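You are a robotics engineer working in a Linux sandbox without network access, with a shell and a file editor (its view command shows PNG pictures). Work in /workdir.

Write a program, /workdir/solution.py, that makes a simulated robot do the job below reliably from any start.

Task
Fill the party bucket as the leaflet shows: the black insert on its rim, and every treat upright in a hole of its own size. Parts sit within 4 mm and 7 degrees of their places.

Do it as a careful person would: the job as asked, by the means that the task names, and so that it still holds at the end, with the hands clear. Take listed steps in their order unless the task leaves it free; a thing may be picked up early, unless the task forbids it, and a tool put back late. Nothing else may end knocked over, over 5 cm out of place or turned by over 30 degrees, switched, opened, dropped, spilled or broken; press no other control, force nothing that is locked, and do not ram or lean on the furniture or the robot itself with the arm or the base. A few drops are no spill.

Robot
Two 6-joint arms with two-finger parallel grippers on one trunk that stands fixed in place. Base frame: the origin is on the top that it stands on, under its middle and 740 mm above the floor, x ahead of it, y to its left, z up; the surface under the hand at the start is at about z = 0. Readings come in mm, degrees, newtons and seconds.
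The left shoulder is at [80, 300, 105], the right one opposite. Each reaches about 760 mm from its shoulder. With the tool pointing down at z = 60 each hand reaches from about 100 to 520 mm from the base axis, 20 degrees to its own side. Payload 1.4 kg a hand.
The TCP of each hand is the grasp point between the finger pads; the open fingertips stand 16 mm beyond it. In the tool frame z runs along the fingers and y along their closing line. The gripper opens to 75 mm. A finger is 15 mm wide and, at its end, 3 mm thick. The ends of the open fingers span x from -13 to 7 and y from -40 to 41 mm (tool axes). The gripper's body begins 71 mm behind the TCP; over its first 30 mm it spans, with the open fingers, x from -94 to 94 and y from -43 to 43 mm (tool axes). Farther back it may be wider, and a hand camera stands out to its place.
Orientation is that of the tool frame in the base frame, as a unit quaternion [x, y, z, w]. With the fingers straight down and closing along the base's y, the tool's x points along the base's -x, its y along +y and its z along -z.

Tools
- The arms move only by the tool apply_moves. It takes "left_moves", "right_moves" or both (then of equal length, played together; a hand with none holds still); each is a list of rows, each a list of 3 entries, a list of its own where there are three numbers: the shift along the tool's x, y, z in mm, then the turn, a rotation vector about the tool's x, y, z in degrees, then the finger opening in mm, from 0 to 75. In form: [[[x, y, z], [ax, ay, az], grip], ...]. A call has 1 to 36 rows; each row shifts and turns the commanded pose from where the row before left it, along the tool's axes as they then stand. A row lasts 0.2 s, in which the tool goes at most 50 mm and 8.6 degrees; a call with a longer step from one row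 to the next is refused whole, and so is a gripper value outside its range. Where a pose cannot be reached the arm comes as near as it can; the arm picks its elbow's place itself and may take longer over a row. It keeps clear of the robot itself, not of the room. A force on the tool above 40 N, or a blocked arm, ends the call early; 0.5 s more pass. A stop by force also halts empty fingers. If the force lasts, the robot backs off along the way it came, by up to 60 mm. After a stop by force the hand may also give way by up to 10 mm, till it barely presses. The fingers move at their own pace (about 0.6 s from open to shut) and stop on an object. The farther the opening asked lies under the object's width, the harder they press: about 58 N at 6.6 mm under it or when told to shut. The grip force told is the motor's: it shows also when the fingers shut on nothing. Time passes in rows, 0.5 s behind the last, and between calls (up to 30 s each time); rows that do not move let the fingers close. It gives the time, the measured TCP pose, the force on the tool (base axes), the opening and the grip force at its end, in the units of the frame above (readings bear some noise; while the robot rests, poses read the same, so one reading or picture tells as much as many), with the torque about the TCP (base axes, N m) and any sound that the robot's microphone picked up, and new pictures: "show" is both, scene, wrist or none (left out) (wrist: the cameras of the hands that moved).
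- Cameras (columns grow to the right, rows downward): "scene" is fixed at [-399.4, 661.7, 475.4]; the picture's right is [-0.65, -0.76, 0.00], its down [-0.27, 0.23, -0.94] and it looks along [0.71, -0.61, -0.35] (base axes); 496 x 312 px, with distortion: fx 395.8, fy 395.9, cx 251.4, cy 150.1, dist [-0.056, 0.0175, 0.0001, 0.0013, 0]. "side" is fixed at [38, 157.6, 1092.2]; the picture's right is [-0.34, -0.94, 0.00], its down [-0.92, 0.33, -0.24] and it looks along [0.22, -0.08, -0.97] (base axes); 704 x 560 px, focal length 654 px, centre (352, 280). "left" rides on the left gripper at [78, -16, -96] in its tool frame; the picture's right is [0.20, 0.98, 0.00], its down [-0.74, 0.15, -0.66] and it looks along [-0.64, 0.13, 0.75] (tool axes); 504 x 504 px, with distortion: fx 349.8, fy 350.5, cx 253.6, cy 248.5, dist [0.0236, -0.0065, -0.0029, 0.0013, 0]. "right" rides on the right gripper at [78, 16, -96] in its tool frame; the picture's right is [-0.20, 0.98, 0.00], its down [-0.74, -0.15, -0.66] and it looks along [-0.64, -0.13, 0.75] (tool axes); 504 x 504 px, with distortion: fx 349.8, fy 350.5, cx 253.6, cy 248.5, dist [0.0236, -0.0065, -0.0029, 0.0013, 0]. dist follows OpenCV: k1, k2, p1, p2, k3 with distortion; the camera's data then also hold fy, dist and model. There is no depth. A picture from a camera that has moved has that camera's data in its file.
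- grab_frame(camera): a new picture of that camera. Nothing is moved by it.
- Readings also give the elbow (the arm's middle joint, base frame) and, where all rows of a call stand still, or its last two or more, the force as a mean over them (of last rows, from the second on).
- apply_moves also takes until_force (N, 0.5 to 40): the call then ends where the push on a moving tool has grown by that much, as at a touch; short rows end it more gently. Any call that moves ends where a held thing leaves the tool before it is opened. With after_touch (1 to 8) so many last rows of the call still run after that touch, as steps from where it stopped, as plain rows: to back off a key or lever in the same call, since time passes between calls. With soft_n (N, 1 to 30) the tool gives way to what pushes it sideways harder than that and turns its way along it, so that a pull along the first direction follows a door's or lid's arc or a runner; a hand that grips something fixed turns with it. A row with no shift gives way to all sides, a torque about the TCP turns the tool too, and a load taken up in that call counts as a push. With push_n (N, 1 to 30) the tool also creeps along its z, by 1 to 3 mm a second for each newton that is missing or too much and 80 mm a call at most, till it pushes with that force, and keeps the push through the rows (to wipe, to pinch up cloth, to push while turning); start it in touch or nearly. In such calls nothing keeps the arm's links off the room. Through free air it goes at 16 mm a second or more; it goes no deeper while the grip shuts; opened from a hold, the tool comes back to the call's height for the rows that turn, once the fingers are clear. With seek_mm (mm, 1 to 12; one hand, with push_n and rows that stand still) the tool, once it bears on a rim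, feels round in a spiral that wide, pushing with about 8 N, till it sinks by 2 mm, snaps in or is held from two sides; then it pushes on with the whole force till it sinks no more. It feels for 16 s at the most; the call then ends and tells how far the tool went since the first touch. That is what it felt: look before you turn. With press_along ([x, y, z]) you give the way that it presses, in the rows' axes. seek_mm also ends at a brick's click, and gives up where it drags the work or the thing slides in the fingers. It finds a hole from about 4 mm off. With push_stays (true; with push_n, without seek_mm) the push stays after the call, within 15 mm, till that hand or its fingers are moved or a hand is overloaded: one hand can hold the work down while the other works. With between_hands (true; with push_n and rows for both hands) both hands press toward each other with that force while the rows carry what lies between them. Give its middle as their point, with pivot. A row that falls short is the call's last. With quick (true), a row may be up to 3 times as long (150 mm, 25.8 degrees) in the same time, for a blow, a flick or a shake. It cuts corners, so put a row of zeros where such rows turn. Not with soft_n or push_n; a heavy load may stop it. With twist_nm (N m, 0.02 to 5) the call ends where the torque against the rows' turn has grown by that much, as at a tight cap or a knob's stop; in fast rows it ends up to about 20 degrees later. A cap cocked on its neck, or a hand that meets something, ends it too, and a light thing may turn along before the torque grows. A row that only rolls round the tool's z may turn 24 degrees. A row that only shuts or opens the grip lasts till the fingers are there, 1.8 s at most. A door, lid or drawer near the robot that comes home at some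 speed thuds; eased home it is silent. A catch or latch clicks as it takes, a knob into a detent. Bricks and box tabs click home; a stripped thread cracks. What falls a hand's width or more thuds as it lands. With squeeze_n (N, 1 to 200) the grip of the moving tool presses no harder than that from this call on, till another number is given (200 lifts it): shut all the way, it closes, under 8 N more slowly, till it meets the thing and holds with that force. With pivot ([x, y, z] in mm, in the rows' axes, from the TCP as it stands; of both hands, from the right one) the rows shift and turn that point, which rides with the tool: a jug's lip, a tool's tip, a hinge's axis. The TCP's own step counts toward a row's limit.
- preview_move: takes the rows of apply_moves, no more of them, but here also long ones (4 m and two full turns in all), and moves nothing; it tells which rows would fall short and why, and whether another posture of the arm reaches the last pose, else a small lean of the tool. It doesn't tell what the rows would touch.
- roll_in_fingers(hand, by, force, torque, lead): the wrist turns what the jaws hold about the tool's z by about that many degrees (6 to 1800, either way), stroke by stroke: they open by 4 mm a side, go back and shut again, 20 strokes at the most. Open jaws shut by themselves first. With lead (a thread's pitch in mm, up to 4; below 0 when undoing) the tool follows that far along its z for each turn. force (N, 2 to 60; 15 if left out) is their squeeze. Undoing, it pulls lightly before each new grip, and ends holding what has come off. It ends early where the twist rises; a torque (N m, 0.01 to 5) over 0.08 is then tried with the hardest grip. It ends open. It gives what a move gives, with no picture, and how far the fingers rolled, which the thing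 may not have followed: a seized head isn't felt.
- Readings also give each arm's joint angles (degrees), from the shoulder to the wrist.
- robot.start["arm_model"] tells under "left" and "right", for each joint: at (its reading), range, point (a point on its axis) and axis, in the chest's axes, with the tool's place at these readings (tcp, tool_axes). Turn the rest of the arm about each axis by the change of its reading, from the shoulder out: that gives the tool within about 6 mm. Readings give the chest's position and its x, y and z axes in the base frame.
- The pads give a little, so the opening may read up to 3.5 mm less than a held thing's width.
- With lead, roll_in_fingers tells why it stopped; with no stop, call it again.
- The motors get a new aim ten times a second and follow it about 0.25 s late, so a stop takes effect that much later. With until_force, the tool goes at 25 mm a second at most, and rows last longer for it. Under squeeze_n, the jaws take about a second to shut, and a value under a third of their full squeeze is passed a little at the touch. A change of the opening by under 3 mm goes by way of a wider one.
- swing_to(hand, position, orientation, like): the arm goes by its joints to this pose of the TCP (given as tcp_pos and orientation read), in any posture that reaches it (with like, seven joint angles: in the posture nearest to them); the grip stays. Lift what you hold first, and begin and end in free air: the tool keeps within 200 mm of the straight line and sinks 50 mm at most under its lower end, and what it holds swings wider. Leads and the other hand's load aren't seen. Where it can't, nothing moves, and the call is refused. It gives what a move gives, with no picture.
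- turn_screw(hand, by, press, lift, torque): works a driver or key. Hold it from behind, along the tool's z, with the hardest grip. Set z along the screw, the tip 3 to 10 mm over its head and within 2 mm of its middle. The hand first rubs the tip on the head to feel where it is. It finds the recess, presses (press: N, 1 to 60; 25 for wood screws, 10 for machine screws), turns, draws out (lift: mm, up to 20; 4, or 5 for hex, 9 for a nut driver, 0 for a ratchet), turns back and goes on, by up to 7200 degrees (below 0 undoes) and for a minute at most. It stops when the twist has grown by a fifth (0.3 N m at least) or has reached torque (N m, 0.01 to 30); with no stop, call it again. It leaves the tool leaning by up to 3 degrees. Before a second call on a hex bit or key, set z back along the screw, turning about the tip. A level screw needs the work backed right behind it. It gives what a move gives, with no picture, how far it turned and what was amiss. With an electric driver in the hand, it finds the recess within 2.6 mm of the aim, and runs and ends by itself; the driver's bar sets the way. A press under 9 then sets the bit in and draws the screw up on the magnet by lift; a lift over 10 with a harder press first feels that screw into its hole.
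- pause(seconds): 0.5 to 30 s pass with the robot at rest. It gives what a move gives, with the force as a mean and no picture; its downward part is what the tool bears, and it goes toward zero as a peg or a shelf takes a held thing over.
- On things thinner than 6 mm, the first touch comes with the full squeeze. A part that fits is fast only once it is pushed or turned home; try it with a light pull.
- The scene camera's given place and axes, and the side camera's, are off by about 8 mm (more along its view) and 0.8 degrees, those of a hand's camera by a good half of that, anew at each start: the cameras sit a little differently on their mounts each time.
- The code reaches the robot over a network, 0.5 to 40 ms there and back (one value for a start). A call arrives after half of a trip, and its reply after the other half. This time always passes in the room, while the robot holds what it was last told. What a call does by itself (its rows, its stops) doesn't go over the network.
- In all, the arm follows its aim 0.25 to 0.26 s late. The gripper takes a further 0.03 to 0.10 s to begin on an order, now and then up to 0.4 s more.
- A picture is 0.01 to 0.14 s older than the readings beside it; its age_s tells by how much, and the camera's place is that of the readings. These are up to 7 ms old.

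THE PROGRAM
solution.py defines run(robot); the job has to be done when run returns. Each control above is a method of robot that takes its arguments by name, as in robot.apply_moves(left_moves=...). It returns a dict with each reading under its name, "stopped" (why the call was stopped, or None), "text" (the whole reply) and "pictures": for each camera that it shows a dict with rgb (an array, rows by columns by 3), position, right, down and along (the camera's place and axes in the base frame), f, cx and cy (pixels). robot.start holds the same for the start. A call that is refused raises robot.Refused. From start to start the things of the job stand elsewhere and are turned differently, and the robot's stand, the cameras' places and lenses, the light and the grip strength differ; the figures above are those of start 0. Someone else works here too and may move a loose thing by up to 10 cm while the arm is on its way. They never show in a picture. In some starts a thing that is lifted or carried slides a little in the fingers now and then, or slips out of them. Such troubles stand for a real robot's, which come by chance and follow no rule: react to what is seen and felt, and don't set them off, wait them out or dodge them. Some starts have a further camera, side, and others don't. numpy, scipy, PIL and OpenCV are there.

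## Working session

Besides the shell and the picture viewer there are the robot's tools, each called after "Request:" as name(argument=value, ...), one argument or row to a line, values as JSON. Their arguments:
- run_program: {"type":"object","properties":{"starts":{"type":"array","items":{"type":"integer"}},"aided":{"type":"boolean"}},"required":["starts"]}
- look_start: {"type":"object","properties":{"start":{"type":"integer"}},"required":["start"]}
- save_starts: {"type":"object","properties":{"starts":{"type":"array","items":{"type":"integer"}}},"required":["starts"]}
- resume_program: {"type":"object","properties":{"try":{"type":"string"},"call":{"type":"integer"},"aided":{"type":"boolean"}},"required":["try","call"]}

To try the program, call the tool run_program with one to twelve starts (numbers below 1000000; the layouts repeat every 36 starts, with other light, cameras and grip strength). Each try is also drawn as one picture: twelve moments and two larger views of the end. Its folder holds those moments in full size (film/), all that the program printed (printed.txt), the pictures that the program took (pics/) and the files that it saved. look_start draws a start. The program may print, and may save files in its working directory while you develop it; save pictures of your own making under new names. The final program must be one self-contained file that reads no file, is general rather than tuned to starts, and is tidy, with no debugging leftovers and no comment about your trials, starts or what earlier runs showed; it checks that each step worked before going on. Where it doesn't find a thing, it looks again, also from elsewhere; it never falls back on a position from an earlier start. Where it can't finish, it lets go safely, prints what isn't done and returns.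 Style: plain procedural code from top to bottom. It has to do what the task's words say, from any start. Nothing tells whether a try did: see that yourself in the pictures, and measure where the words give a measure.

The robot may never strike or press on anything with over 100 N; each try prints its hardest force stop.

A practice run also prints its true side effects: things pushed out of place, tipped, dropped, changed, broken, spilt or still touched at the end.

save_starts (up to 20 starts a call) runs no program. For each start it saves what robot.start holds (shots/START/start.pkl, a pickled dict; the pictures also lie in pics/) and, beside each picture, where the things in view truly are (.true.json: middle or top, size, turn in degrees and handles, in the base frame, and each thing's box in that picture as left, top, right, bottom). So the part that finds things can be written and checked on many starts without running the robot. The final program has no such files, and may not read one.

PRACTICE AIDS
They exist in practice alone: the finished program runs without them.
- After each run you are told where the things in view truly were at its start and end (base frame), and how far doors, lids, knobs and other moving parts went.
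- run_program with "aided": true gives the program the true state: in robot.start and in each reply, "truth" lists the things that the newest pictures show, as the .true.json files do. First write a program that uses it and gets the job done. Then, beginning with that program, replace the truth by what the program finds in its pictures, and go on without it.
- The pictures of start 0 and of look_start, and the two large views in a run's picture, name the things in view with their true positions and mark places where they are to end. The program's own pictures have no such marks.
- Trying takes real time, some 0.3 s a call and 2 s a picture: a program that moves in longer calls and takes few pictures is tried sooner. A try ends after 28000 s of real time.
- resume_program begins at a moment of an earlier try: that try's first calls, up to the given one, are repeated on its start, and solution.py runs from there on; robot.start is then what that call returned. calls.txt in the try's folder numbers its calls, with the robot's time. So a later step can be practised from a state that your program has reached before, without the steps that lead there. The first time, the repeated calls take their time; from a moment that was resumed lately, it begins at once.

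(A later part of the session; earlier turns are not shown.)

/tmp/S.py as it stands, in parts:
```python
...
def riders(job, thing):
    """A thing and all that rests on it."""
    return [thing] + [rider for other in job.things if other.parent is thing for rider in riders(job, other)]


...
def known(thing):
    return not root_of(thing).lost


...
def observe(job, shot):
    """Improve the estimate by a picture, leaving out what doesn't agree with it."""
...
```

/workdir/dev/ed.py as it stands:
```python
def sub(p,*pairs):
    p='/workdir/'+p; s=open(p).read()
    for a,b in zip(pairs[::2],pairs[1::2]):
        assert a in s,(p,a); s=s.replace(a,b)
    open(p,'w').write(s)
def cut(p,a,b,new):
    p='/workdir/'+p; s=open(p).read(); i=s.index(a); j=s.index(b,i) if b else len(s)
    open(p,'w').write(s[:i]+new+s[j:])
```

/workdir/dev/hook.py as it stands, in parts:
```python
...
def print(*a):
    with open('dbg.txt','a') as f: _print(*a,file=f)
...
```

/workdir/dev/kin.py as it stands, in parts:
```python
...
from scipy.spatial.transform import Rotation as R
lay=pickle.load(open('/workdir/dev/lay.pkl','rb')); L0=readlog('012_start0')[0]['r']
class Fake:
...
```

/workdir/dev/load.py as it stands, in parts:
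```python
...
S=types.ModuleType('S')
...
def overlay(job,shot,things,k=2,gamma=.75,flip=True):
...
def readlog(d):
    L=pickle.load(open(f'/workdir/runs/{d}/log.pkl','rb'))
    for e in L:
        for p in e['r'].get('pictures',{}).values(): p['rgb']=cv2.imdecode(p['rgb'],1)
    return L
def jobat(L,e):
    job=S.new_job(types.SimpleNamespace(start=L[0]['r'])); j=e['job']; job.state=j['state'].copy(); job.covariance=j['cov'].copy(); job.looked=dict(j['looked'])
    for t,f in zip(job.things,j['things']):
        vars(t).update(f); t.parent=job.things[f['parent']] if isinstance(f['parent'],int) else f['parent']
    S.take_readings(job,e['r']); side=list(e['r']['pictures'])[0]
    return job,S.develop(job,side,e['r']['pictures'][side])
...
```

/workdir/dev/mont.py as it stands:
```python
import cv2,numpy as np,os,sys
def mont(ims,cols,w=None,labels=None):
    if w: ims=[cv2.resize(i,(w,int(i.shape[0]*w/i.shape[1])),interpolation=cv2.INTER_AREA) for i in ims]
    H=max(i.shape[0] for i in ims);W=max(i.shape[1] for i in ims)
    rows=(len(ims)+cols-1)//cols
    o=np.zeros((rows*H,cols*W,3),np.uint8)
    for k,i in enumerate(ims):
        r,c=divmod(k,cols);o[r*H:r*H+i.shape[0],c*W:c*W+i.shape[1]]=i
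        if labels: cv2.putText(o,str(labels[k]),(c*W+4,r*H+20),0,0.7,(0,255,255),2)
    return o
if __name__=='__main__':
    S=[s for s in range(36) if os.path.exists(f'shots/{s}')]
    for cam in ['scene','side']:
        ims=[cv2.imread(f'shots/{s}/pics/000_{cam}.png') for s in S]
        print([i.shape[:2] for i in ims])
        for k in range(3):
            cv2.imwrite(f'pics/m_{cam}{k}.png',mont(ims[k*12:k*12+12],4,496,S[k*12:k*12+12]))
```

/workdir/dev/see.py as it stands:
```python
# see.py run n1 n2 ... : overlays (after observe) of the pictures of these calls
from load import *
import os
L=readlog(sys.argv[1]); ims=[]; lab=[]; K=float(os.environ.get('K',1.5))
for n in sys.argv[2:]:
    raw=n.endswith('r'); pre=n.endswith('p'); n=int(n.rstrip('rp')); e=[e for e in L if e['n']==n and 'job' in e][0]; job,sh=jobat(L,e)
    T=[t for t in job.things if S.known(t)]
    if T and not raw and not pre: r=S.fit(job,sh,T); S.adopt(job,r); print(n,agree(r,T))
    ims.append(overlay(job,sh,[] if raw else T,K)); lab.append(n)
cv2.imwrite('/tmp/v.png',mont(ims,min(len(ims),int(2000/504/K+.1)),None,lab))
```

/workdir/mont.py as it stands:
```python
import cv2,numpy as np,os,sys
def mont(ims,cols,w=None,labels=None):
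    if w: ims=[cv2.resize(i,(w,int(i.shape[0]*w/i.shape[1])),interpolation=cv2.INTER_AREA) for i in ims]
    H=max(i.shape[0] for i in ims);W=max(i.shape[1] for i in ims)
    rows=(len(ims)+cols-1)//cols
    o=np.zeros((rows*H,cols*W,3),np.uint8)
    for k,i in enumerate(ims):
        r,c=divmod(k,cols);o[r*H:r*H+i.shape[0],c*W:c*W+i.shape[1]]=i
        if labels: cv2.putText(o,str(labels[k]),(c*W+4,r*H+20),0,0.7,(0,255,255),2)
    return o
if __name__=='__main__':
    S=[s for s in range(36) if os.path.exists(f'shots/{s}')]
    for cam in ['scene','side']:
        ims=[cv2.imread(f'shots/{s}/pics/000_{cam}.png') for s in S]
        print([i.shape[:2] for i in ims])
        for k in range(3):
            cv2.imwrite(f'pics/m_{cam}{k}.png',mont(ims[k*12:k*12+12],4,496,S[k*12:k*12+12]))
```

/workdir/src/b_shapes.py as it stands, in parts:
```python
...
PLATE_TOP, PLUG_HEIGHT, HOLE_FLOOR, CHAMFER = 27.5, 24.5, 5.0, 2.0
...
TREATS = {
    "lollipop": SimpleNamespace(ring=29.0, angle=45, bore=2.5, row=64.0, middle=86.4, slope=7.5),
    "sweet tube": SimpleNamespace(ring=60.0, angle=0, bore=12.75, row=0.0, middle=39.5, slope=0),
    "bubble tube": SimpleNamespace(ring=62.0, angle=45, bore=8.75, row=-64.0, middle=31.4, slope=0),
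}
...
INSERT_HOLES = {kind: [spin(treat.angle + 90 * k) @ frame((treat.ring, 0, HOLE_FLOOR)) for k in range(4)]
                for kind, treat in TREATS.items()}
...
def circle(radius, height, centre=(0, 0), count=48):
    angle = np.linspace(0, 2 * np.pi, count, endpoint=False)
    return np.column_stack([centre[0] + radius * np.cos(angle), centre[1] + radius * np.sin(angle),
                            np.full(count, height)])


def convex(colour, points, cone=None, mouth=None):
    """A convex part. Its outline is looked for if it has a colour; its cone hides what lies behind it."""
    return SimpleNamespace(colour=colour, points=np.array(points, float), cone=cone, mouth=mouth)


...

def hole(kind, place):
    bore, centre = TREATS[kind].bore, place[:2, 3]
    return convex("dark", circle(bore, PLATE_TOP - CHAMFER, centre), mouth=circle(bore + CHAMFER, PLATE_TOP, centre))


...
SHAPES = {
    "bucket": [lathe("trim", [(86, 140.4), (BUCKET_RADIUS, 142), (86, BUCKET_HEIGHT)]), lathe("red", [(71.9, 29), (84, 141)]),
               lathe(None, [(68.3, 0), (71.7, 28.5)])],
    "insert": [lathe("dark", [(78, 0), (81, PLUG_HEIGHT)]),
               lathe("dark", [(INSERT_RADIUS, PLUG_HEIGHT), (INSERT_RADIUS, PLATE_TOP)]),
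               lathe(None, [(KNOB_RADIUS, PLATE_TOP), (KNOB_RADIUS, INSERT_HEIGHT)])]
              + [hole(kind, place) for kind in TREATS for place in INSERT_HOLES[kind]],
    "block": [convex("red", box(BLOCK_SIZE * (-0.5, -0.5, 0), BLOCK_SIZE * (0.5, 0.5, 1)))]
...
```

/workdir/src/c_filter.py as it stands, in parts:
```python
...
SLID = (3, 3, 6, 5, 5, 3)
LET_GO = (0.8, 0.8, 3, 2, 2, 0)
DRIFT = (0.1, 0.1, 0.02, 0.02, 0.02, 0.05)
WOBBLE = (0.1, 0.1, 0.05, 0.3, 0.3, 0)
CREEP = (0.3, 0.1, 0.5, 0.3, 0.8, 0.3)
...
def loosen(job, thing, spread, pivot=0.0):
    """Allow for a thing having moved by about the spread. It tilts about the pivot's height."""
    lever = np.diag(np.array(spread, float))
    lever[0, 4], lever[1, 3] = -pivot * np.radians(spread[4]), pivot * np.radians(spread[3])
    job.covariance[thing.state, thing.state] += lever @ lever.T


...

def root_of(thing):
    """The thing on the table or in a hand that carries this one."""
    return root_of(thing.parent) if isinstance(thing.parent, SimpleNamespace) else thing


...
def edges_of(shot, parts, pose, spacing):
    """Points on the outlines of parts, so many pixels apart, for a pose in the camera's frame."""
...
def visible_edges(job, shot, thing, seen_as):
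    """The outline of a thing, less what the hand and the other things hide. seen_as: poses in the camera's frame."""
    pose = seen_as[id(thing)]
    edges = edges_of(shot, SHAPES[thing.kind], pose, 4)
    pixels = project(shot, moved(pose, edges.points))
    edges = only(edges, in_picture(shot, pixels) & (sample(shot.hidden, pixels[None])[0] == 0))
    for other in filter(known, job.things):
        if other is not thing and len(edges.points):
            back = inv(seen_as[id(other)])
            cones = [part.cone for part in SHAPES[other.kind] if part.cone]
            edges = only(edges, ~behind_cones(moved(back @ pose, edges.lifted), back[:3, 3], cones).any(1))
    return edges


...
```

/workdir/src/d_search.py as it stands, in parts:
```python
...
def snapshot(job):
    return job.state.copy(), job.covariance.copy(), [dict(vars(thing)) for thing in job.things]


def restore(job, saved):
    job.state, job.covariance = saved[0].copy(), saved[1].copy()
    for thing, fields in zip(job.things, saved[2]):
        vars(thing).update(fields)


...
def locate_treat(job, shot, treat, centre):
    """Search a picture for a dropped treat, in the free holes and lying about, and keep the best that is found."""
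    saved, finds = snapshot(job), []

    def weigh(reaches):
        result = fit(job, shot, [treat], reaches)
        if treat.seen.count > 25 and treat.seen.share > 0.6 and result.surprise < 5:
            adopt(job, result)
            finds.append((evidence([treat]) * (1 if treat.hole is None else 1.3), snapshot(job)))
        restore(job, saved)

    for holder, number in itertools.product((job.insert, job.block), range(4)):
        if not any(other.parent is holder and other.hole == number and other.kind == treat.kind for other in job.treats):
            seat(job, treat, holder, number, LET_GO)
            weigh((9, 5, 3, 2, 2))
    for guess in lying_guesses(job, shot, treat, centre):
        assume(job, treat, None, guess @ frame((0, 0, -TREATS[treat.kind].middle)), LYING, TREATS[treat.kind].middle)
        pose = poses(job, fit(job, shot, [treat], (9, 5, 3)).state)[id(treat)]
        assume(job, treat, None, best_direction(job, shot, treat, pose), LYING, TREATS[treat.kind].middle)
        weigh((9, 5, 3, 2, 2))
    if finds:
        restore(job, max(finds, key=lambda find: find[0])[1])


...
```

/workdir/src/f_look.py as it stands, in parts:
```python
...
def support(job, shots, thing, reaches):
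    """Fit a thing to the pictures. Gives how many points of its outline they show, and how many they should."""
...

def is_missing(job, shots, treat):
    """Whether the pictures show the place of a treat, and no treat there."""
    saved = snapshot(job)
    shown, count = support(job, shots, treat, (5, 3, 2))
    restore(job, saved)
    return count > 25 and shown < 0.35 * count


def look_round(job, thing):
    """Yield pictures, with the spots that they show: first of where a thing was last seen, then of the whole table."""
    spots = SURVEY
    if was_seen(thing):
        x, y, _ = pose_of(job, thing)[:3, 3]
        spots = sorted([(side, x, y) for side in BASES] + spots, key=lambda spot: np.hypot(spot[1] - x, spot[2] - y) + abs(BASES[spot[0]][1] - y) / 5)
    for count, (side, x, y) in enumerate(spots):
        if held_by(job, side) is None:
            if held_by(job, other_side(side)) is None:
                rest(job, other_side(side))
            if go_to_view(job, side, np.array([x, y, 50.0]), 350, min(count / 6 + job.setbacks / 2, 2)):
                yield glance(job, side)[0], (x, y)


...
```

```bash
cd /workdir/dev && cat > /tmp/e1.py <<'EOF'
import sys; sys.path.insert(0,'/workdir/dev')
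from ed import *
sub('src/b_shapes.py',
'''def convex(colour, points, cone=None, mouth=None):
    """A convex part. Its outline is looked for if it has a colour; its cone hides what lies behind it."""
    return SimpleNamespace(colour=colour, points=np.array(points, float), cone=cone, mouth=mouth)
''',
'''def convex(colour, points, cone=None, mouth=None, hole=None):
    """A convex part. Its outline is looked for if it has a colour; its cone hides what lies behind it."""
    return SimpleNamespace(colour=colour, points=np.array(points, float), cone=cone, mouth=mouth, hole=hole)
''',
'''def hole(kind, place):
    bore, centre = TREATS[kind].bore, place[:2, 3]
    return convex("dark", circle(bore, PLATE_TOP - CHAMFER, centre), mouth=circle(bore + CHAMFER, PLATE_TOP, centre))
''',
'''def insert_hole(kind, number):
    bore, centre = TREATS[kind].bore, INSERT_HOLES[kind][number][:2, 3]
    mouth = circle(bore + CHAMFER, PLATE_TOP, centre)
    return convex("dark", circle(bore, PLATE_TOP - CHAMFER, centre), mouth=mouth, hole=(kind, number))
''',
'''[hole(kind, place) for kind in TREATS for place in INSERT_HOLES[kind]]''',
'''[insert_hole(kind, number) for kind in TREATS for number in range(4)]''')
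sub('src/c_filter.py',
'''    pose = seen_as[id(thing)]
    edges = edges_of(shot, SHAPES[thing.kind], pose, 4)
''',
'''    pose, filled = seen_as[id(thing)], filled_holes(job, thing)
    edges = edges_of(shot, [part for part in SHAPES[thing.kind] if part.hole not in filled], pose, 4)
''',
'''def root_of(thing):''',
'''def filled_holes(job, holder):
    return [(treat.kind, treat.hole) for treat in job.treats if treat.parent is holder]


def root_of(thing):''',
'''LET_GO = (0.8, 0.8, 3, 2, 2, 0)
''','''LET_GO = (0.8, 0.8, 3, 2, 2, 0)
ROCKED = (0.5, 0.5, 0.5, 3, 3, 0)
''')
sub('src/d_search.py',
'''        if not any(other.parent is holder and other.hole == number and other.kind == treat.kind for other in job.treats):''',
'''        if (treat.kind, number) not in filled_holes(job, holder):''')
cut('src/f_look.py','def is_missing','def look_round','''def is_missing(job, shots, treat):
    """Whether the pictures show the place of a treat, and no treat there, not even one that has rocked over."""
    saved = snapshot(job)
    shown, count = support(job, shots, treat, (5, 3, 2))
    restore(job, saved)
    if count <= 25 or shown >= 0.35 * count:
        return False
    loosen(job, treat, ROCKED)
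    shown, count = support(job, shots, treat, (20, 14, 9, 5, 3, 2, 2))
    if shown >= 0.45 * count:
        return False
    restore(job, saved)
    return True


''')
EOF
python3 /tmp/e1.py; for r in 023_start106 023_start125 023_start122 021_start66; do echo == $r; grep -n -B6 -A2 "hasn't stayed\|search_treat" /workdir/runs/$r/dbg.txt | cut -c1-200 | head -24; done
```

```text
== 023_start106
307-  [464] l fit ins211:0.11/0.25 lol51:0.12 lol49:0.27 lol42:0.31 lol41:0.27 swe53:0.25 swe51:0.14 swe43:0.14 swe55:0.35 bub18:0.28 bub10:0.40 bub53:0.11 bub51:0.49 s=2.2
308-  [464] l fit ins201:0.99/0.49 lol38:0.08 lol39:0.08 lol45:0.07 s=5.1
309-  [464] l fit ins212:0.99/0.47 lol49:0.24 lol45:0.24 s=5.2
310-  [464] l fit ins213:1.00/0.40 lol50:0.24 s=3.6
311-  [464] l fit ins209:0.99/0.43 lol36:0.25 lol47:0.36 lol38:0.26 lol45:0.18 s=6.0
312-  [467] r fit buc93:0.99 ins141:0.93/0.72 s=2.8
313:[467] t=776 search_treat lollipop
314-  [470] l fit buc163:0.96 ins66:0.90/0.88 blo28:0.96 s=2.7
315-  [470] l fit buc163:0.96 ins67:0.90/0.89 s=2.5
--
529-  [508] r fit lol71:0.35 s=0.9
530-  [508] r fit lol60:0.22 s=0.4
531-  [508] r fit lol67:0.39 s=0.7
532-  [508] r fit lol53:0.17 s=0.3
533-  [508] r fit lol70:0.26 s=0.2
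534-Trouble: a lollipop can't be found.
535:[509] t=908 search_treat lollipop
536-  [512] l fit buc91:1.00 ins144:0.98/0.87 lol12:0.42 s=2.5
537-  [512] l fit lol18:0.28 s=1.5
--
749-  [555] r fit lol58:0.40 s=0.3
750-  [555] r fit lol71:0.18 s=0.5
751-  [555] r fit lol72:0.33 s=0.5
752-  [555] r fit  s=0.5
== 023_start125
272-  [454] l fit blo37:0.84 s=1.1
273-  [454] l fit blo35:0.49 s=0.7
274-  [457] r fit buc38:1.00 ins163:0.97/0.63 lol47:0.26 blo35:0.97 s=3.4
275-  [457] r fit buc38:1.00 ins163:0.97/0.62 lol47:0.26 s=3.3
276-  [457] r fit blo36:0.97 s=1.0
277-  [457] r fit blo36:0.97 s=0.8
278:[457] t=781 search_treat lollipop
279-  [460] r fit buc179:0.85 ins66:1.00/0.35 lol8:0.38 blo81:1.00 s=2.5
280-  [460] r fit  s=0.0
--
474-  [498] l fit lol54:0.20 s=0.8
475-  [498] l fit lol46:0.41 s=0.5
476-  [498] l fit lol49:0.14 s=0.7
477-  [498] l fit  s=1.1
478-  [500] l fit lol55:0.42 s=0.6
479-Trouble: a lollipop can't be found.
480:[501] t=909 search_treat lollipop
481-  [504] r fit buc96:0.86 ins28:1.00/0.45 blo71:1.00 s=2.5
482-  [504] r fit  s=0.2
== 023_start122
280-down [-1.82 -0.27  7.6 ]
281-  [431] r fit buc93:1.00 ins136:0.98/0.82 blo27:1.00 s=8.7
282-  [431] r fit buc93:1.00 ins135:0.98/0.82 s=8.6
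283-  [431] r fit blo27:1.00 s=0.6
284-  [431] r fit blo26:0.00 s=0.5
285-  [432] l fit ins58:0.69/0.59 bub18:0.44 s=2.1
286:Trouble: the bubble tube hasn't stayed in its hole.
287:[434] t=701 search_treat bubble tube
288-  [438] l fit buc161:0.83 ins95:0.98/0.45 blo74:0.89 s=2.0
289-  [438] l fit bub45:0.13 s=0.8
== 021_start66
232-down [ 0.21 -3.12  9.16]
233-  [338] r fit buc25:0.76 ins130:0.98/0.72 blo53:1.00 s=5.4
234-  [338] r fit buc25:0.76 ins130:0.98/0.72 s=5.1
235-  [338] r fit blo53:1.00 s=1.6
236-  [338] r fit blo52:0.44 s=0.3
237-  [339] l fit ins48:0.73/0.47 bub28:0.14 s=1.9
238:Trouble: the bubble tube hasn't stayed in its hole.
239:[340] t=553 search_treat bubble tube
240-  [343] l fit buc165:0.94 ins128:0.68/0.76 lol11:0.45 blo38:0.92 s=2.6
241-  [343] l fit bub23:0.30 s=1.3
```

```bash
cd /workdir/dev && export OMP_NUM_THREADS=1 OPENBLAS_NUM_THREADS=1 && cat > im.py <<'EOF'
# im.py run:n ... : is_missing on logged pictures
from load import *
ims=[];lab=[]
for a in sys.argv[1:]:
    run,n=a.split(':'); L=readlog(run); e=[e for e in L if e['n']==int(n) and 'job' in e][0]; job,sh=jobat(L,e); S.observe(job,sh)
    out=[]
    for t in S.riders(job,job.insert)[1:]:
        sv=S.snapshot(job); s=S.support(job,[sh],t,(5,3,2)); S.restore(job,sv)
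        m=S.is_missing(job,[sh],t); out.append(f'{t.kind[:3]}{t.hole} {s[0]:.0f}/{s[1]}'+(f' ->{t.seen.share:.2f} {job.state[t.state]}' if s[0]<.35*s[1] and s[1]>25 else '')+(' MISSING' if m else ''))
    print(a,e['by'][-4:],'|'.join(out)); ims.append(overlay(job,sh,[t for t in job.things if S.known(t)],1.3)); lab.append(a)
cv2.imwrite('/tmp/v.png',mont(ims,min(3,len(ims)),None,lab))
EOF
python3 im.py 023_start106:464 023_start106:467 023_start125:457 023_start122:431 023_start122:432 021_start66:339
```

```text
023_start106:464 ['look', 'glance', 'take_shot', 'play'] lol1 13/50 ->0.98 [ 0.7   1.05 -0.3   1.03 -2.54  0.  ]|lol0 48/49|lol2 41/42|lol3 41/41|swe1 42/56|swe0 45/51|swe3 38/42|swe2 42/54|bub0 14/18|bub2 7/12|bub3 48/51|bub1 46/51
023_start106:467 ['look', 'glance', 'take_shot', 'play'] lol0 47/51|lol2 27/32|lol3 40/44|swe1 38/52|swe0 55/62|swe3 23/24|swe2 24/38|bub0 48/48|bub2 17/30|bub3 30/30|bub1 27/38
023_start125:457 ['look', 'glance', 'take_shot', 'play'] lol1 47/52|lol2 50/50|lol3 12/47 ->0.74 [-0.16  2.05 -0.32 -0.31 -1.64  0.  ]|lol0 28/35|swe1 53/59|swe0 18/23|swe2 58/65|swe3 30/40|bub1 48/51|bub0 35/42|bub3 18/25|bub2 51/52
023_start122:431 ['look', 'glance', 'take_shot', 'play'] lol2 25/33|lol3 40/40|lol0 21/23|lol1 11/12|swe0 15/15|swe1 0/0|swe3 54/65|swe2 22/22|bub2 27/27|bub1 26/33|bub3 48/48
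023_start122:432 ['look', 'glance', 'take_shot', 'play'] lol2 21/31|lol3 53/80|lol0 34/45|lol1 0/0|swe0 48/61|swe1 0/0|swe3 53/61|swe2 0/0|bub2 0/0|bub1 0/0|bub3 8/17
021_start66:339 ['look', 'glance', 'take_shot', 'play'] lol0 39/58|lol1 58/82|lol2 50/79|lol3 19/26|swe0 0/0|swe1 36/55|swe3 0/0|swe2 30/48|bub1 4/26 ->0.15 [-0.18  0.05  1.17  1.09  0.54  0.  ] MISSING
```

View /tmp/v.png

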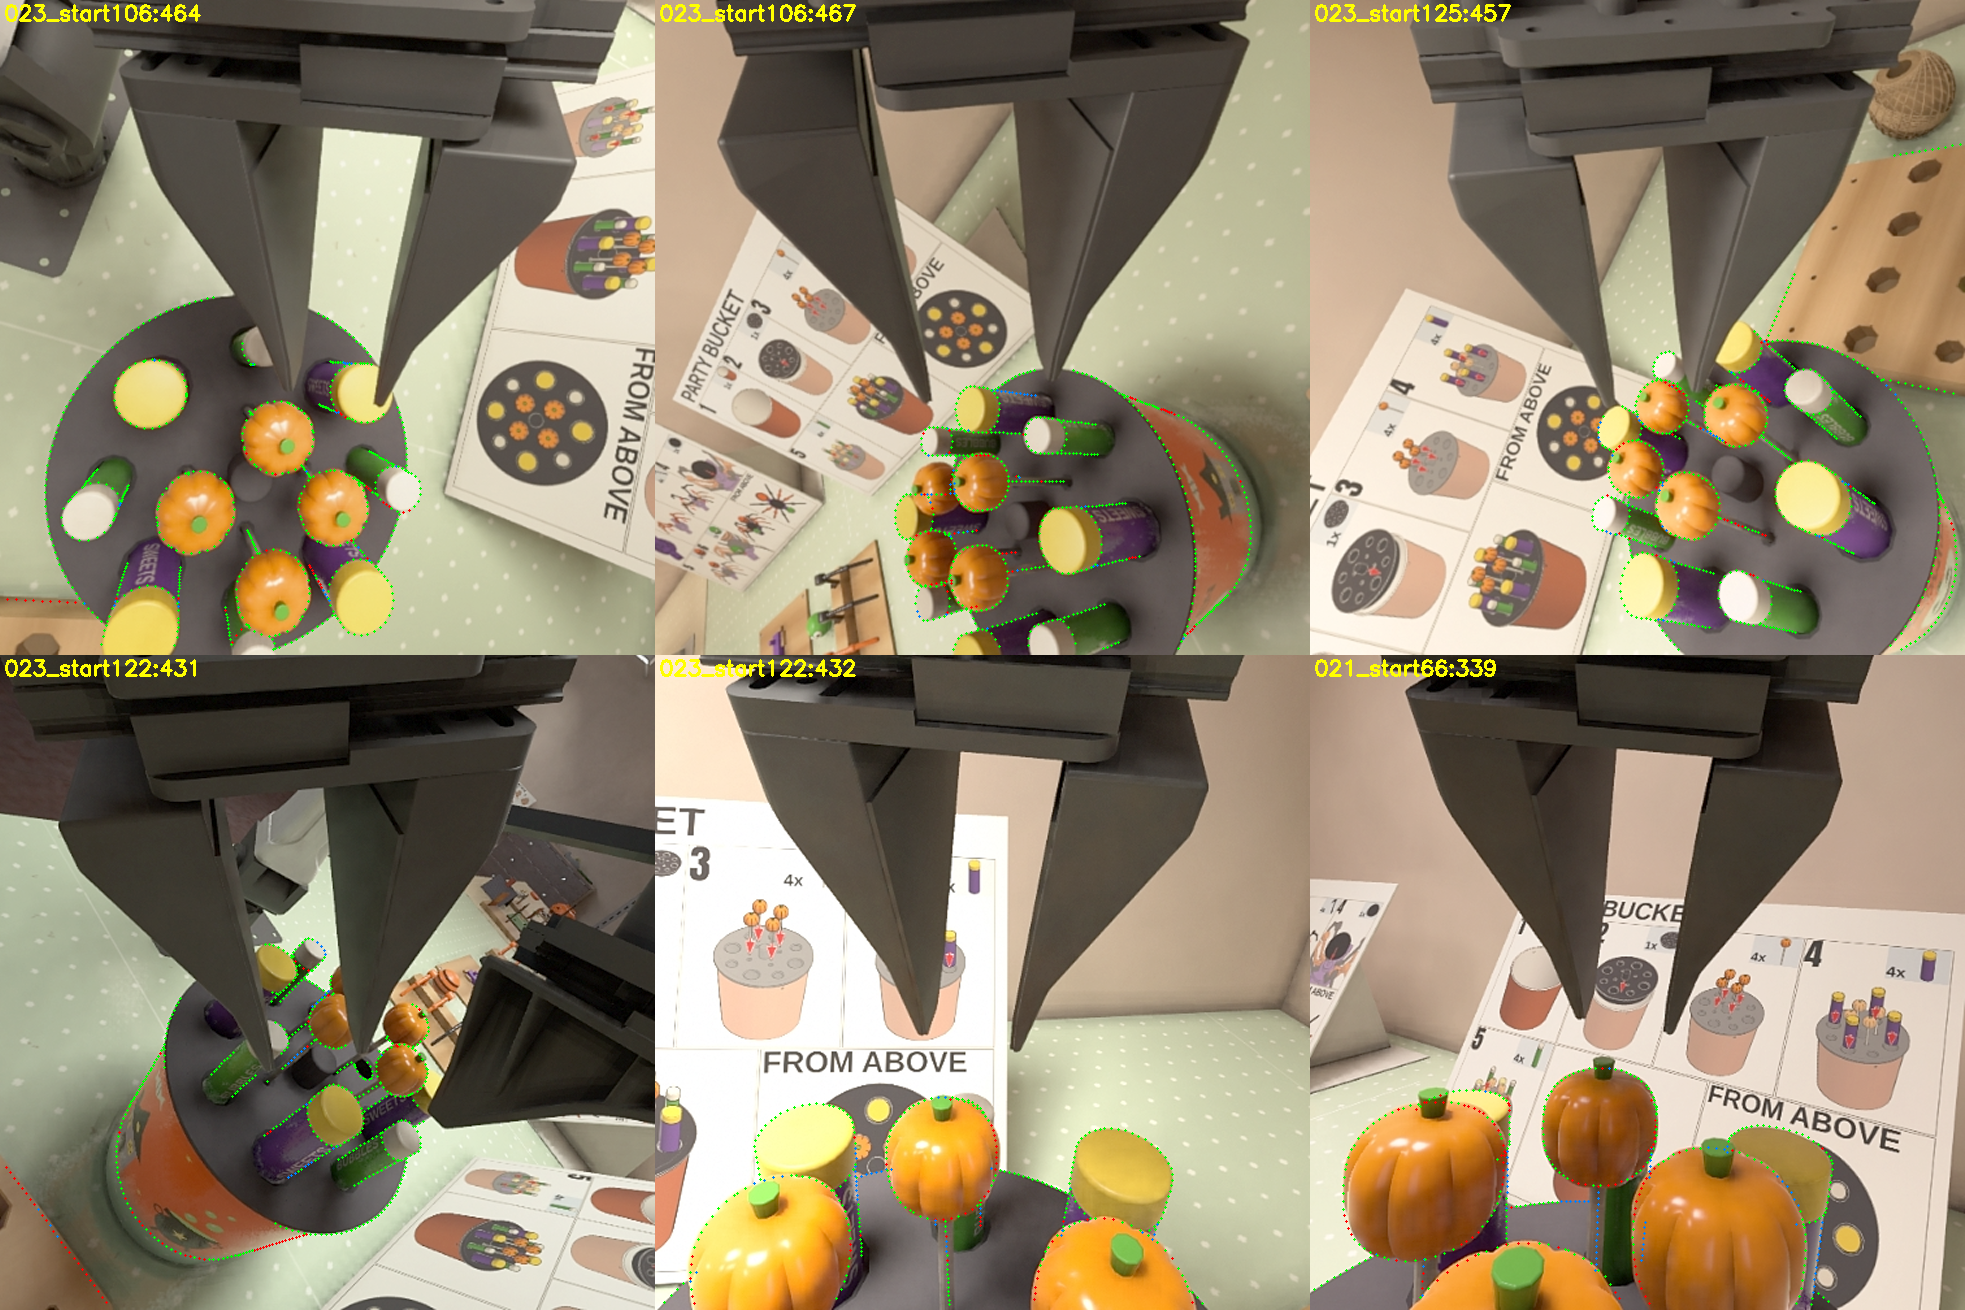

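```bash
cd /workdir/dev && export OMP_NUM_THREADS=1 OPENBLAS_NUM_THREADS=1 && cat ins.py; python3 ins.py 021 023; cat tr2.py; cat slides.py
```

```text
# ins.py runs : 'in' results by kind
import re,sys,glob,numpy as np,collections
R=collections.defaultdict(list)
for f in sum((glob.glob(f'/workdir/runs/{p}_*/dbg.txt') for p in sys.argv[1:]),[]):
    kind=None; refit=0
    for l in open(f):
        m=re.search(r' take \w+ (\w+)',l)
        if m: kind=re.sub(r'\d','',m[1])
        if 'put_treat' in l: refit=0
        if 'REFIT' in l: refit=1
        if l.startswith('in ') and kind!='insert':
            v=[float(x) for x in re.findall(r'-?[\d.]+(?:e-?\d+)?',l)[:3]]; R[kind].append(v+[refit])
for k,v in R.items():
    v=np.array(v); ok=v[:,2]<18.5
    print(k,len(v),'miss',(~ok).sum(),'refits',v[:,3].sum(),'miss after refit',(v[~ok,3]).sum(),'lateral when in',np.percentile(np.hypot(v[ok,0],v[ok,1]),[50,90,100]),'z',np.percentile(v[ok,2],[0,50,90,100])); print(v[~ok])
lollipop 98 miss 6 refits 10.0 miss after refit 4.0 lateral when in [0.71378959 1.43835422 4.14335613] z [ 0.06  12.435 13.614 14.9  ]
[[ -6.57 -11.52  22.66   1.  ]
 [ -4.3  -10.38  22.51   1.  ]
 [ -5.34   2.69  19.37   0.  ]
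 [  3.93  -8.12  21.62   1.  ]
 [  5.57   7.09  20.93   1.  ]
 [ -3.8   -5.21  21.38   0.  ]]
sweet 93 miss 1 refits 3.0 miss after refit 0.0 lateral when in [0.59707283 1.34653024 2.26433213] z [ 4.97  12.52  13.758 14.95 ]
[[ 0.21 -2.04 19.39  0.  ]]
bubble 96 miss 4 refits 15.0 miss after refit 2.0 lateral when in [0.7627224  1.37854785 2.29889104] z [ 5.7   12.45  14.226 14.86 ]
[[-1.03  1.47 21.14  0.  ]
 [ 6.64 -1.49 22.46  1.  ]
 [-0.29 -0.22 19.74  1.  ]
 [-2.53  0.92 19.31  0.  ]]
# tr2.py run from to name : truth of named things per call, with joints
from load import *
L=pickle.load(open(f'/workdir/runs/{sys.argv[1]}/log.pkl','rb')); seen={}
for e in L[int(sys.argv[2]):int(sys.argv[3])+1]:
    s='left' if 'left_moves' in e['kw'] else 'right'; r=e['r']
    tr=[(t['name'][-8:-4],tuple(int(v) for v in t['centre']),t['tilt']) for t in r.get('truth',[]) if any(n in t['name'] for n in sys.argv[4:])]
    print(e['n'],s[0],'/'.join(e['by'][-4:-2]),len(e['kw'].get(s+'_moves',[])),round(r[s+'_finger_gap']),np.round(r[s+'_tcp_pos']).astype(int),np.round(r[s+'_joint angles']).astype(int),np.round(r[s+'_wrist_force']).astype(int),[t for t in tr if t not in seen]); seen.update({t:1 for t in tr})
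# slides.py run... : per carry, the held thing's estimated shift in the fingers at its last picture
from load import *
for run in sys.argv[1:]:
    L=pickle.load(open(f'/workdir/runs/{run}/log.pkl','rb')); out={}
    for e in L:
        if 'job' not in e: continue
        for k,t in enumerate(e['job']['things']):
            if isinstance(t['parent'],str):
                st=e['job']['state'][t['state']]; P=t['nominal']@S.frame(st[:3],st[3:]); g=P[:3]@(0,0,S.GRIP_HEIGHT[t['kind']],1)
                d=P[:3,:3].T@(g-S.GRIP_POINT); out[k]=f"{t['kind'][0]}{d[0]:+.0f},{d[2]:+.0f},{st[4]:+.0f}"
    print(run[4:],' '.join(out.values()))
```

```bash
cd /workdir && for d in runs/021_* runs/023_*; do if grep -q "didn't enter" $d/dbg.txt; then echo "== $d"; grep -n -B14 "didn't enter" $d/dbg.txt | grep -v "fit blo\|fit  s" | sed 's/  */ /g' | cut -c1-130 | tail -16; fi; done 2>&1 | head -150
```

```text
== runs/021_start62
47:Trouble: the lollipop didn't enter its hole.
--
194- [345] l fit ins86:0.96/0.85 s=1.0
195-[345] t=556 take right bubble tube0 (array([132.6 , -66.54, 76.57]), 'lean', 45, array([ 52., -11., 130., 56., 45., 83.]))
196- [349] r fit buc64:0.78 ins45:0.51/0.60 blo57:1.00 s=3.2
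198-[358] t=579 put_treat right insert 0 180.0
199- [360] r fit ins157:0.87/0.93 bub93:0.89 s=3.0
200- [363] l fit buc74:0.86 ins206:0.98/0.70 lol11:0.18 bub32:0.38 s=4.0
201- [363] l fit buc74:0.86 ins205:0.97/0.68 lol11:0.18 s=2.3
202- [363] l fit bub31:0.42 s=3.5
203- [364] r fit buc9:1.00 ins204:0.83/0.89 bub93:0.86 s=3.4
204- [367] l fit buc75:0.88 ins203:0.98/0.71 lol11:0.18 bub25:0.72 s=2.3
205- [368] r fit buc19:1.00 ins222:0.85/0.85 lol8:0.00 bub94:0.91 s=2.5
206-above [ 0.06 0.22 25.53]
207-in [-1.03 1.47 21.14]
208:Trouble: the bubble tube didn't enter its hole.
== runs/021_start68
170-down [-0.67 0.18 7.91]
171- [280] r fit buc81:0.83 ins224:0.97/0.91 s=2.0
172- [281] l fit buc11:1.00 ins288:0.93/0.88 blo25:1.00 s=2.2
173-[281] t=420 take right sweet tube3 (array([ 263.36, -202.02, 80.34]), 'lean', 35, array([ 15., -27., 138., 43., 24., 40.]))
174- [285] r fit buc89:0.87 ins84:0.91/0.48 blo178:0.93 s=3.5
175- [287] r fit buc64:0.84 ins47:1.00/0.56 blo209:0.95 s=2.7
176-[293] t=439 put_treat right insert 3 225.0
177- [295] r fit buc56:0.89 ins165:0.91/0.91 swe105:0.57 s=2.3
178- [297] r fit buc9:0.89 ins255:0.91/0.87 swe21:0.33 swe15:0.40 swe106:0.69 s=2.0
179- [299] r fit buc23:1.00 ins254:0.95/0.87 swe11:0.09 swe106:0.78 s=0.9
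180-above [ 0.59 -0.19 25.31]
181-in [ 0.21 -2.04 19.39]
182:Trouble: the sweet tube didn't enter its hole.
== runs/023_start113
309-[455] t=754 take left bubble tube3 (array([ 114.94, -197.96, 75.11]), 'lean', 50, array([-80., 21., 103., 7., -13., -11.]))
312-[471] t=773 put_treat left insert 0 210.0
313- [474] l fit ins47:1.00/0.81 lol9:0.33 bub101:0.90 s=3.5
314- [478] r fit buc119:1.00 ins175:1.00/0.70 swe12:0.25 bub37:0.81 s=4.0
315- [479] l fit ins91:0.87/0.75 bub101:0.95 s=3.1
316- [482] r fit buc110:1.00 ins172:0.99/0.61 swe12:0.25 bub32:0.91 s=2.2
317- [483] l fit ins127:0.90/0.67 lol21:0.10 bub101:0.86 s=3.1
318- REFIT 483 bubble tube [-0.81 -0.17 0.53] [-0.36 -1.9 0.32] 102 0.9
319-above [-0.21 -0.34 25.72]
320-in [-0.29 -0.22 19.74]
321:Trouble: the bubble tube didn't enter its hole.
== runs/023_start115
229-[410] t=638 put_treat right insert 1 180.0
230- [412] r fit buc75:0.97 ins162:0.97/0.93 bub25:0.44 bub90:0.93 s=2.9
231- [415] l fit buc38:0.92 ins167:1.00/0.64 blo44:1.00 bub34:1.00 s=2.6
232- [415] l fit buc38:0.92 ins167:1.00/0.64 bub34:1.00 s=2.6
235- [416] r fit buc28:1.00 ins212:1.00/0.92 bub90:0.91 s=2.7
236- [420] l fit buc40:0.95 ins158:1.00/0.58 blo28:0.96 bub31:0.90 s=1.9
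237- [420] l fit buc40:0.95 ins158:1.00/0.58 bub31:0.90 s=1.8
240- [421] r fit buc67:0.90 ins213:0.99/0.93 bub89:0.98 s=1.9
241-above [ 0.34 0.56 25.29]
242-in [-2.53 0.92 19.31]
243:Trouble: the bubble tube didn't enter its hole.
== runs/023_start118
88- REFIT 154 lollipop [4.19 1.02 0.04] [ 1.19 -2.5 0.13] 28 0.89
89-above [ 0.18 0.58 24.67]
90-in [ 5.57 7.09 20.93]
91:Trouble: the lollipop didn't enter its hole.
92-Trouble: the right hand fell short of its goal.
93-[162] t=252 put_treat right insert 2 232.5
94- [167] r fit ins234:0.88/1.00 lol77:0.83 s=1.7
95- [170] l fit ins134:0.89/0.99 lol15:0.53 s=1.1
96- [170] l fit ins133:0.89/0.99 s=0.8
97- [171] r fit ins302:0.84/0.98 lol78:0.88 s=1.6
98- [174] l fit ins134:0.88/0.99 lol12:0.42 s=0.6
99- [174] l fit ins135:0.88/0.99 s=0.4
100- [175] r fit ins333:0.83/0.99 lol78:0.74 s=1.4
101-above [ 0.39 0.07 25.12]
102-in [-3.8 -5.21 21.38]
103:Trouble: the lollipop didn't enter its hole.
== runs/023_start119
53-in [-5.34 2.69 19.37]
54:Trouble: the lollipop didn't enter its hole.
--
211- [379] r fit ins207:0.99/0.94 s=2.2
212-[379] t=660 take left bubble tube1 (array([280.54, -71.01, 77.67]), 'lean', 25, array([-59., 23., 89., 44., 0., 2.]))
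215-[394] t=684 put_treat left insert 0 7.5
216- [396] l fit ins26:0.47/0.73 bub86:0.97 s=1.7
217- [400] r fit buc96:0.98 ins180:0.59/0.86 bub47:0.98 s=2.1
218- [401] l fit ins71:0.76/0.83 bub57:0.74 s=1.8
219- REFIT 401 bubble tube [-3.05 0.93 1.87] [ 1.56 -0. 0.41] 59 0.59
220- [404] r fit buc96:0.98 ins176:0.59/0.88 bub49:0.80 s=3.2
221- [405] l fit ins73:0.67/0.84 lol55:0.38 bub26:0.46 s=1.6
222- REFIT 405 bubble tube [-2.3 0.91 1.06] [0.72 0.75 0.19] 26 0.38
223-above [ 0.55 0.12 26.13]
224-in [ 6.64 -1.49 22.46]
225:Trouble: the bubble tube didn't enter its hole.
```

```bash
cd /workdir && for d in runs/021_start63 runs/023_start123 runs/023_start126 runs/023_start113; do echo "== $d"; grep -B7 "isn't seen over\|block isn't" $d/dbg.txt | sed 's/  */ /g' | cut -c1-130; done
```

```text
== runs/021_start63
[23] t=48 put_insert left
 [24] l fit ins469:0.84/0.97 s=0.8
 [28] r fit buc146:0.24 ins250:0.34/0.36 blo44:1.00 s=3.6
 [28] r fit blo43:1.00 s=2.1
 [28] r fit buc134:0.99 s=1.2
 [28] r fit ins209:0.89/0.29 s=2.3
 [28] r fit ins210:0.33/0.17 s=0.8
Trouble: the insert isn't seen over the bucket.
== runs/023_start123
 [14] r fit ins416:0.94/0.99 s=0.8
[20] t=38 put_insert right
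 [21] r fit ins476:0.74/0.98 s=1.1
 [25] l fit buc121:0.97 ins277:0.31/0.38 s=4.0
 [25] l fit buc120:0.93 s=0.8
 [25] l fit ins256:0.61/0.14 s=3.0
 [25] l fit ins258:0.02/0.24 s=0.2
Trouble: the insert isn't seen over the bucket.
== runs/023_start126
 [20] r fit ins473:1.00/0.97 s=2.3
[27] t=57 put_insert right
 [28] r fit ins499:0.70/0.98 s=0.5
 [32] l fit buc115:0.97 ins282:0.42/0.38 blo9:1.00 s=3.6
 [32] l fit buc116:0.99 s=0.8
 [32] l fit ins268:0.91/0.30 s=2.6
 [32] l fit ins278:0.13/0.30 s=0.8
Trouble: the insert isn't seen over the bucket.
[34] t=72 put_insert right
 [35] r fit ins498:0.97/0.96 s=0.2
 [39] l fit buc158:0.99 ins259:0.98/0.33 s=1.3
 [39] l fit buc158:0.99 s=0.5
 [39] l fit ins283:0.58/0.38 s=3.4
 [39] l fit ins265:0.34/0.22 s=0.9
Trouble: the insert isn't seen over the bucket.
[41] t=85 put_insert right
 [42] r fit ins498:0.87/0.96 s=1.0
 [42] r fit ins498:0.87/0.96 s=0.2
 [46] l fit buc147:1.00 ins316:0.90/0.26 s=1.1
 [46] l fit buc147:1.00 s=0.2
 [46] l fit ins308:0.49/0.31 s=5.4
 [46] l fit ins324:0.13/0.26 s=0.3
Trouble: the insert isn't seen over the bucket.
== runs/023_start113
 [442] r fit buc64:1.00 ins133:1.00/0.63 swe14:0.29 blo33:0.97 s=3.7
 [442] r fit buc64:1.00 ins133:1.00/0.63 swe14:0.29 s=3.5
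 [442] r fit blo33:0.97 s=1.1
 [442] r fit blo32:0.31 s=0.6
 [443] l fit ins45:0.88/0.50 s=1.7
[443] t=719 take left bubble tube3 (array([ 110.78, -199.67, 76.6 ]), 'lean', 50, array([-84., 20., 104., 6., 1., 2.]))
 [446] l fit s=0.0
Trouble: the block isn't where it was.
```

```bash
cd /workdir/dev && export OMP_NUM_THREADS=1 OPENBLAS_NUM_THREADS=1 && K=1.3 python3 see.py 023_start126 32 39 46 32r 39r 46r; grep -A12 "^\[4[1-9]\] t=.*put_insert\|^\[5[0-9]\] t=.*put_insert" ../runs/023_start126/dbg.txt | tail -14
```

```text
32 buc115:0.98 ins277:0.42/0.35 blo9:0.89 s=3.7
39 buc158:0.99 ins259:0.98/0.33 s=1.4
46 buc147:1.00 ins316:0.90/0.26 s=1.1
Trouble: the insert isn't seen over the bucket.
[48] t=98 put_insert right
  [49] r fit ins489:0.95/0.97 s=0.2
  [53] l fit buc135:0.97 ins306:0.94/0.96 blo16:1.00 s=1.3
above [-0.18  1.03 34.31] [ 0.25  0.17 15.23]
  [55] l fit buc136:0.98 ins308:0.93/0.98 blo17:1.00 s=1.6
above [-0.32 -0.61 28.78] [-0.08 -0.16 15.05]
in [ 0.31  0.76 17.93] [-0.1   0.11 15.03]
  [63] l fit buc106:0.98 ins243:0.94/0.99 blo14:1.00 s=1.5
down [-0.17  0.23  1.25] [ 0.19 -0.02 15.25]
  [66] l fit buc102:0.98 ins279:0.94/0.98 blo21:1.00 s=0.8
  [67] r fit ins464:0.88/1.00 s=0.9
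seated [-0.02  0.06  0.75 -0.02  0.    0.01]
[67] t=124 take right lollipop3 (array([ 429.56, -514.66,   93.57]), 'lean', 35, array([-28.,  13., 101.,  32., -10., -15.]))
```

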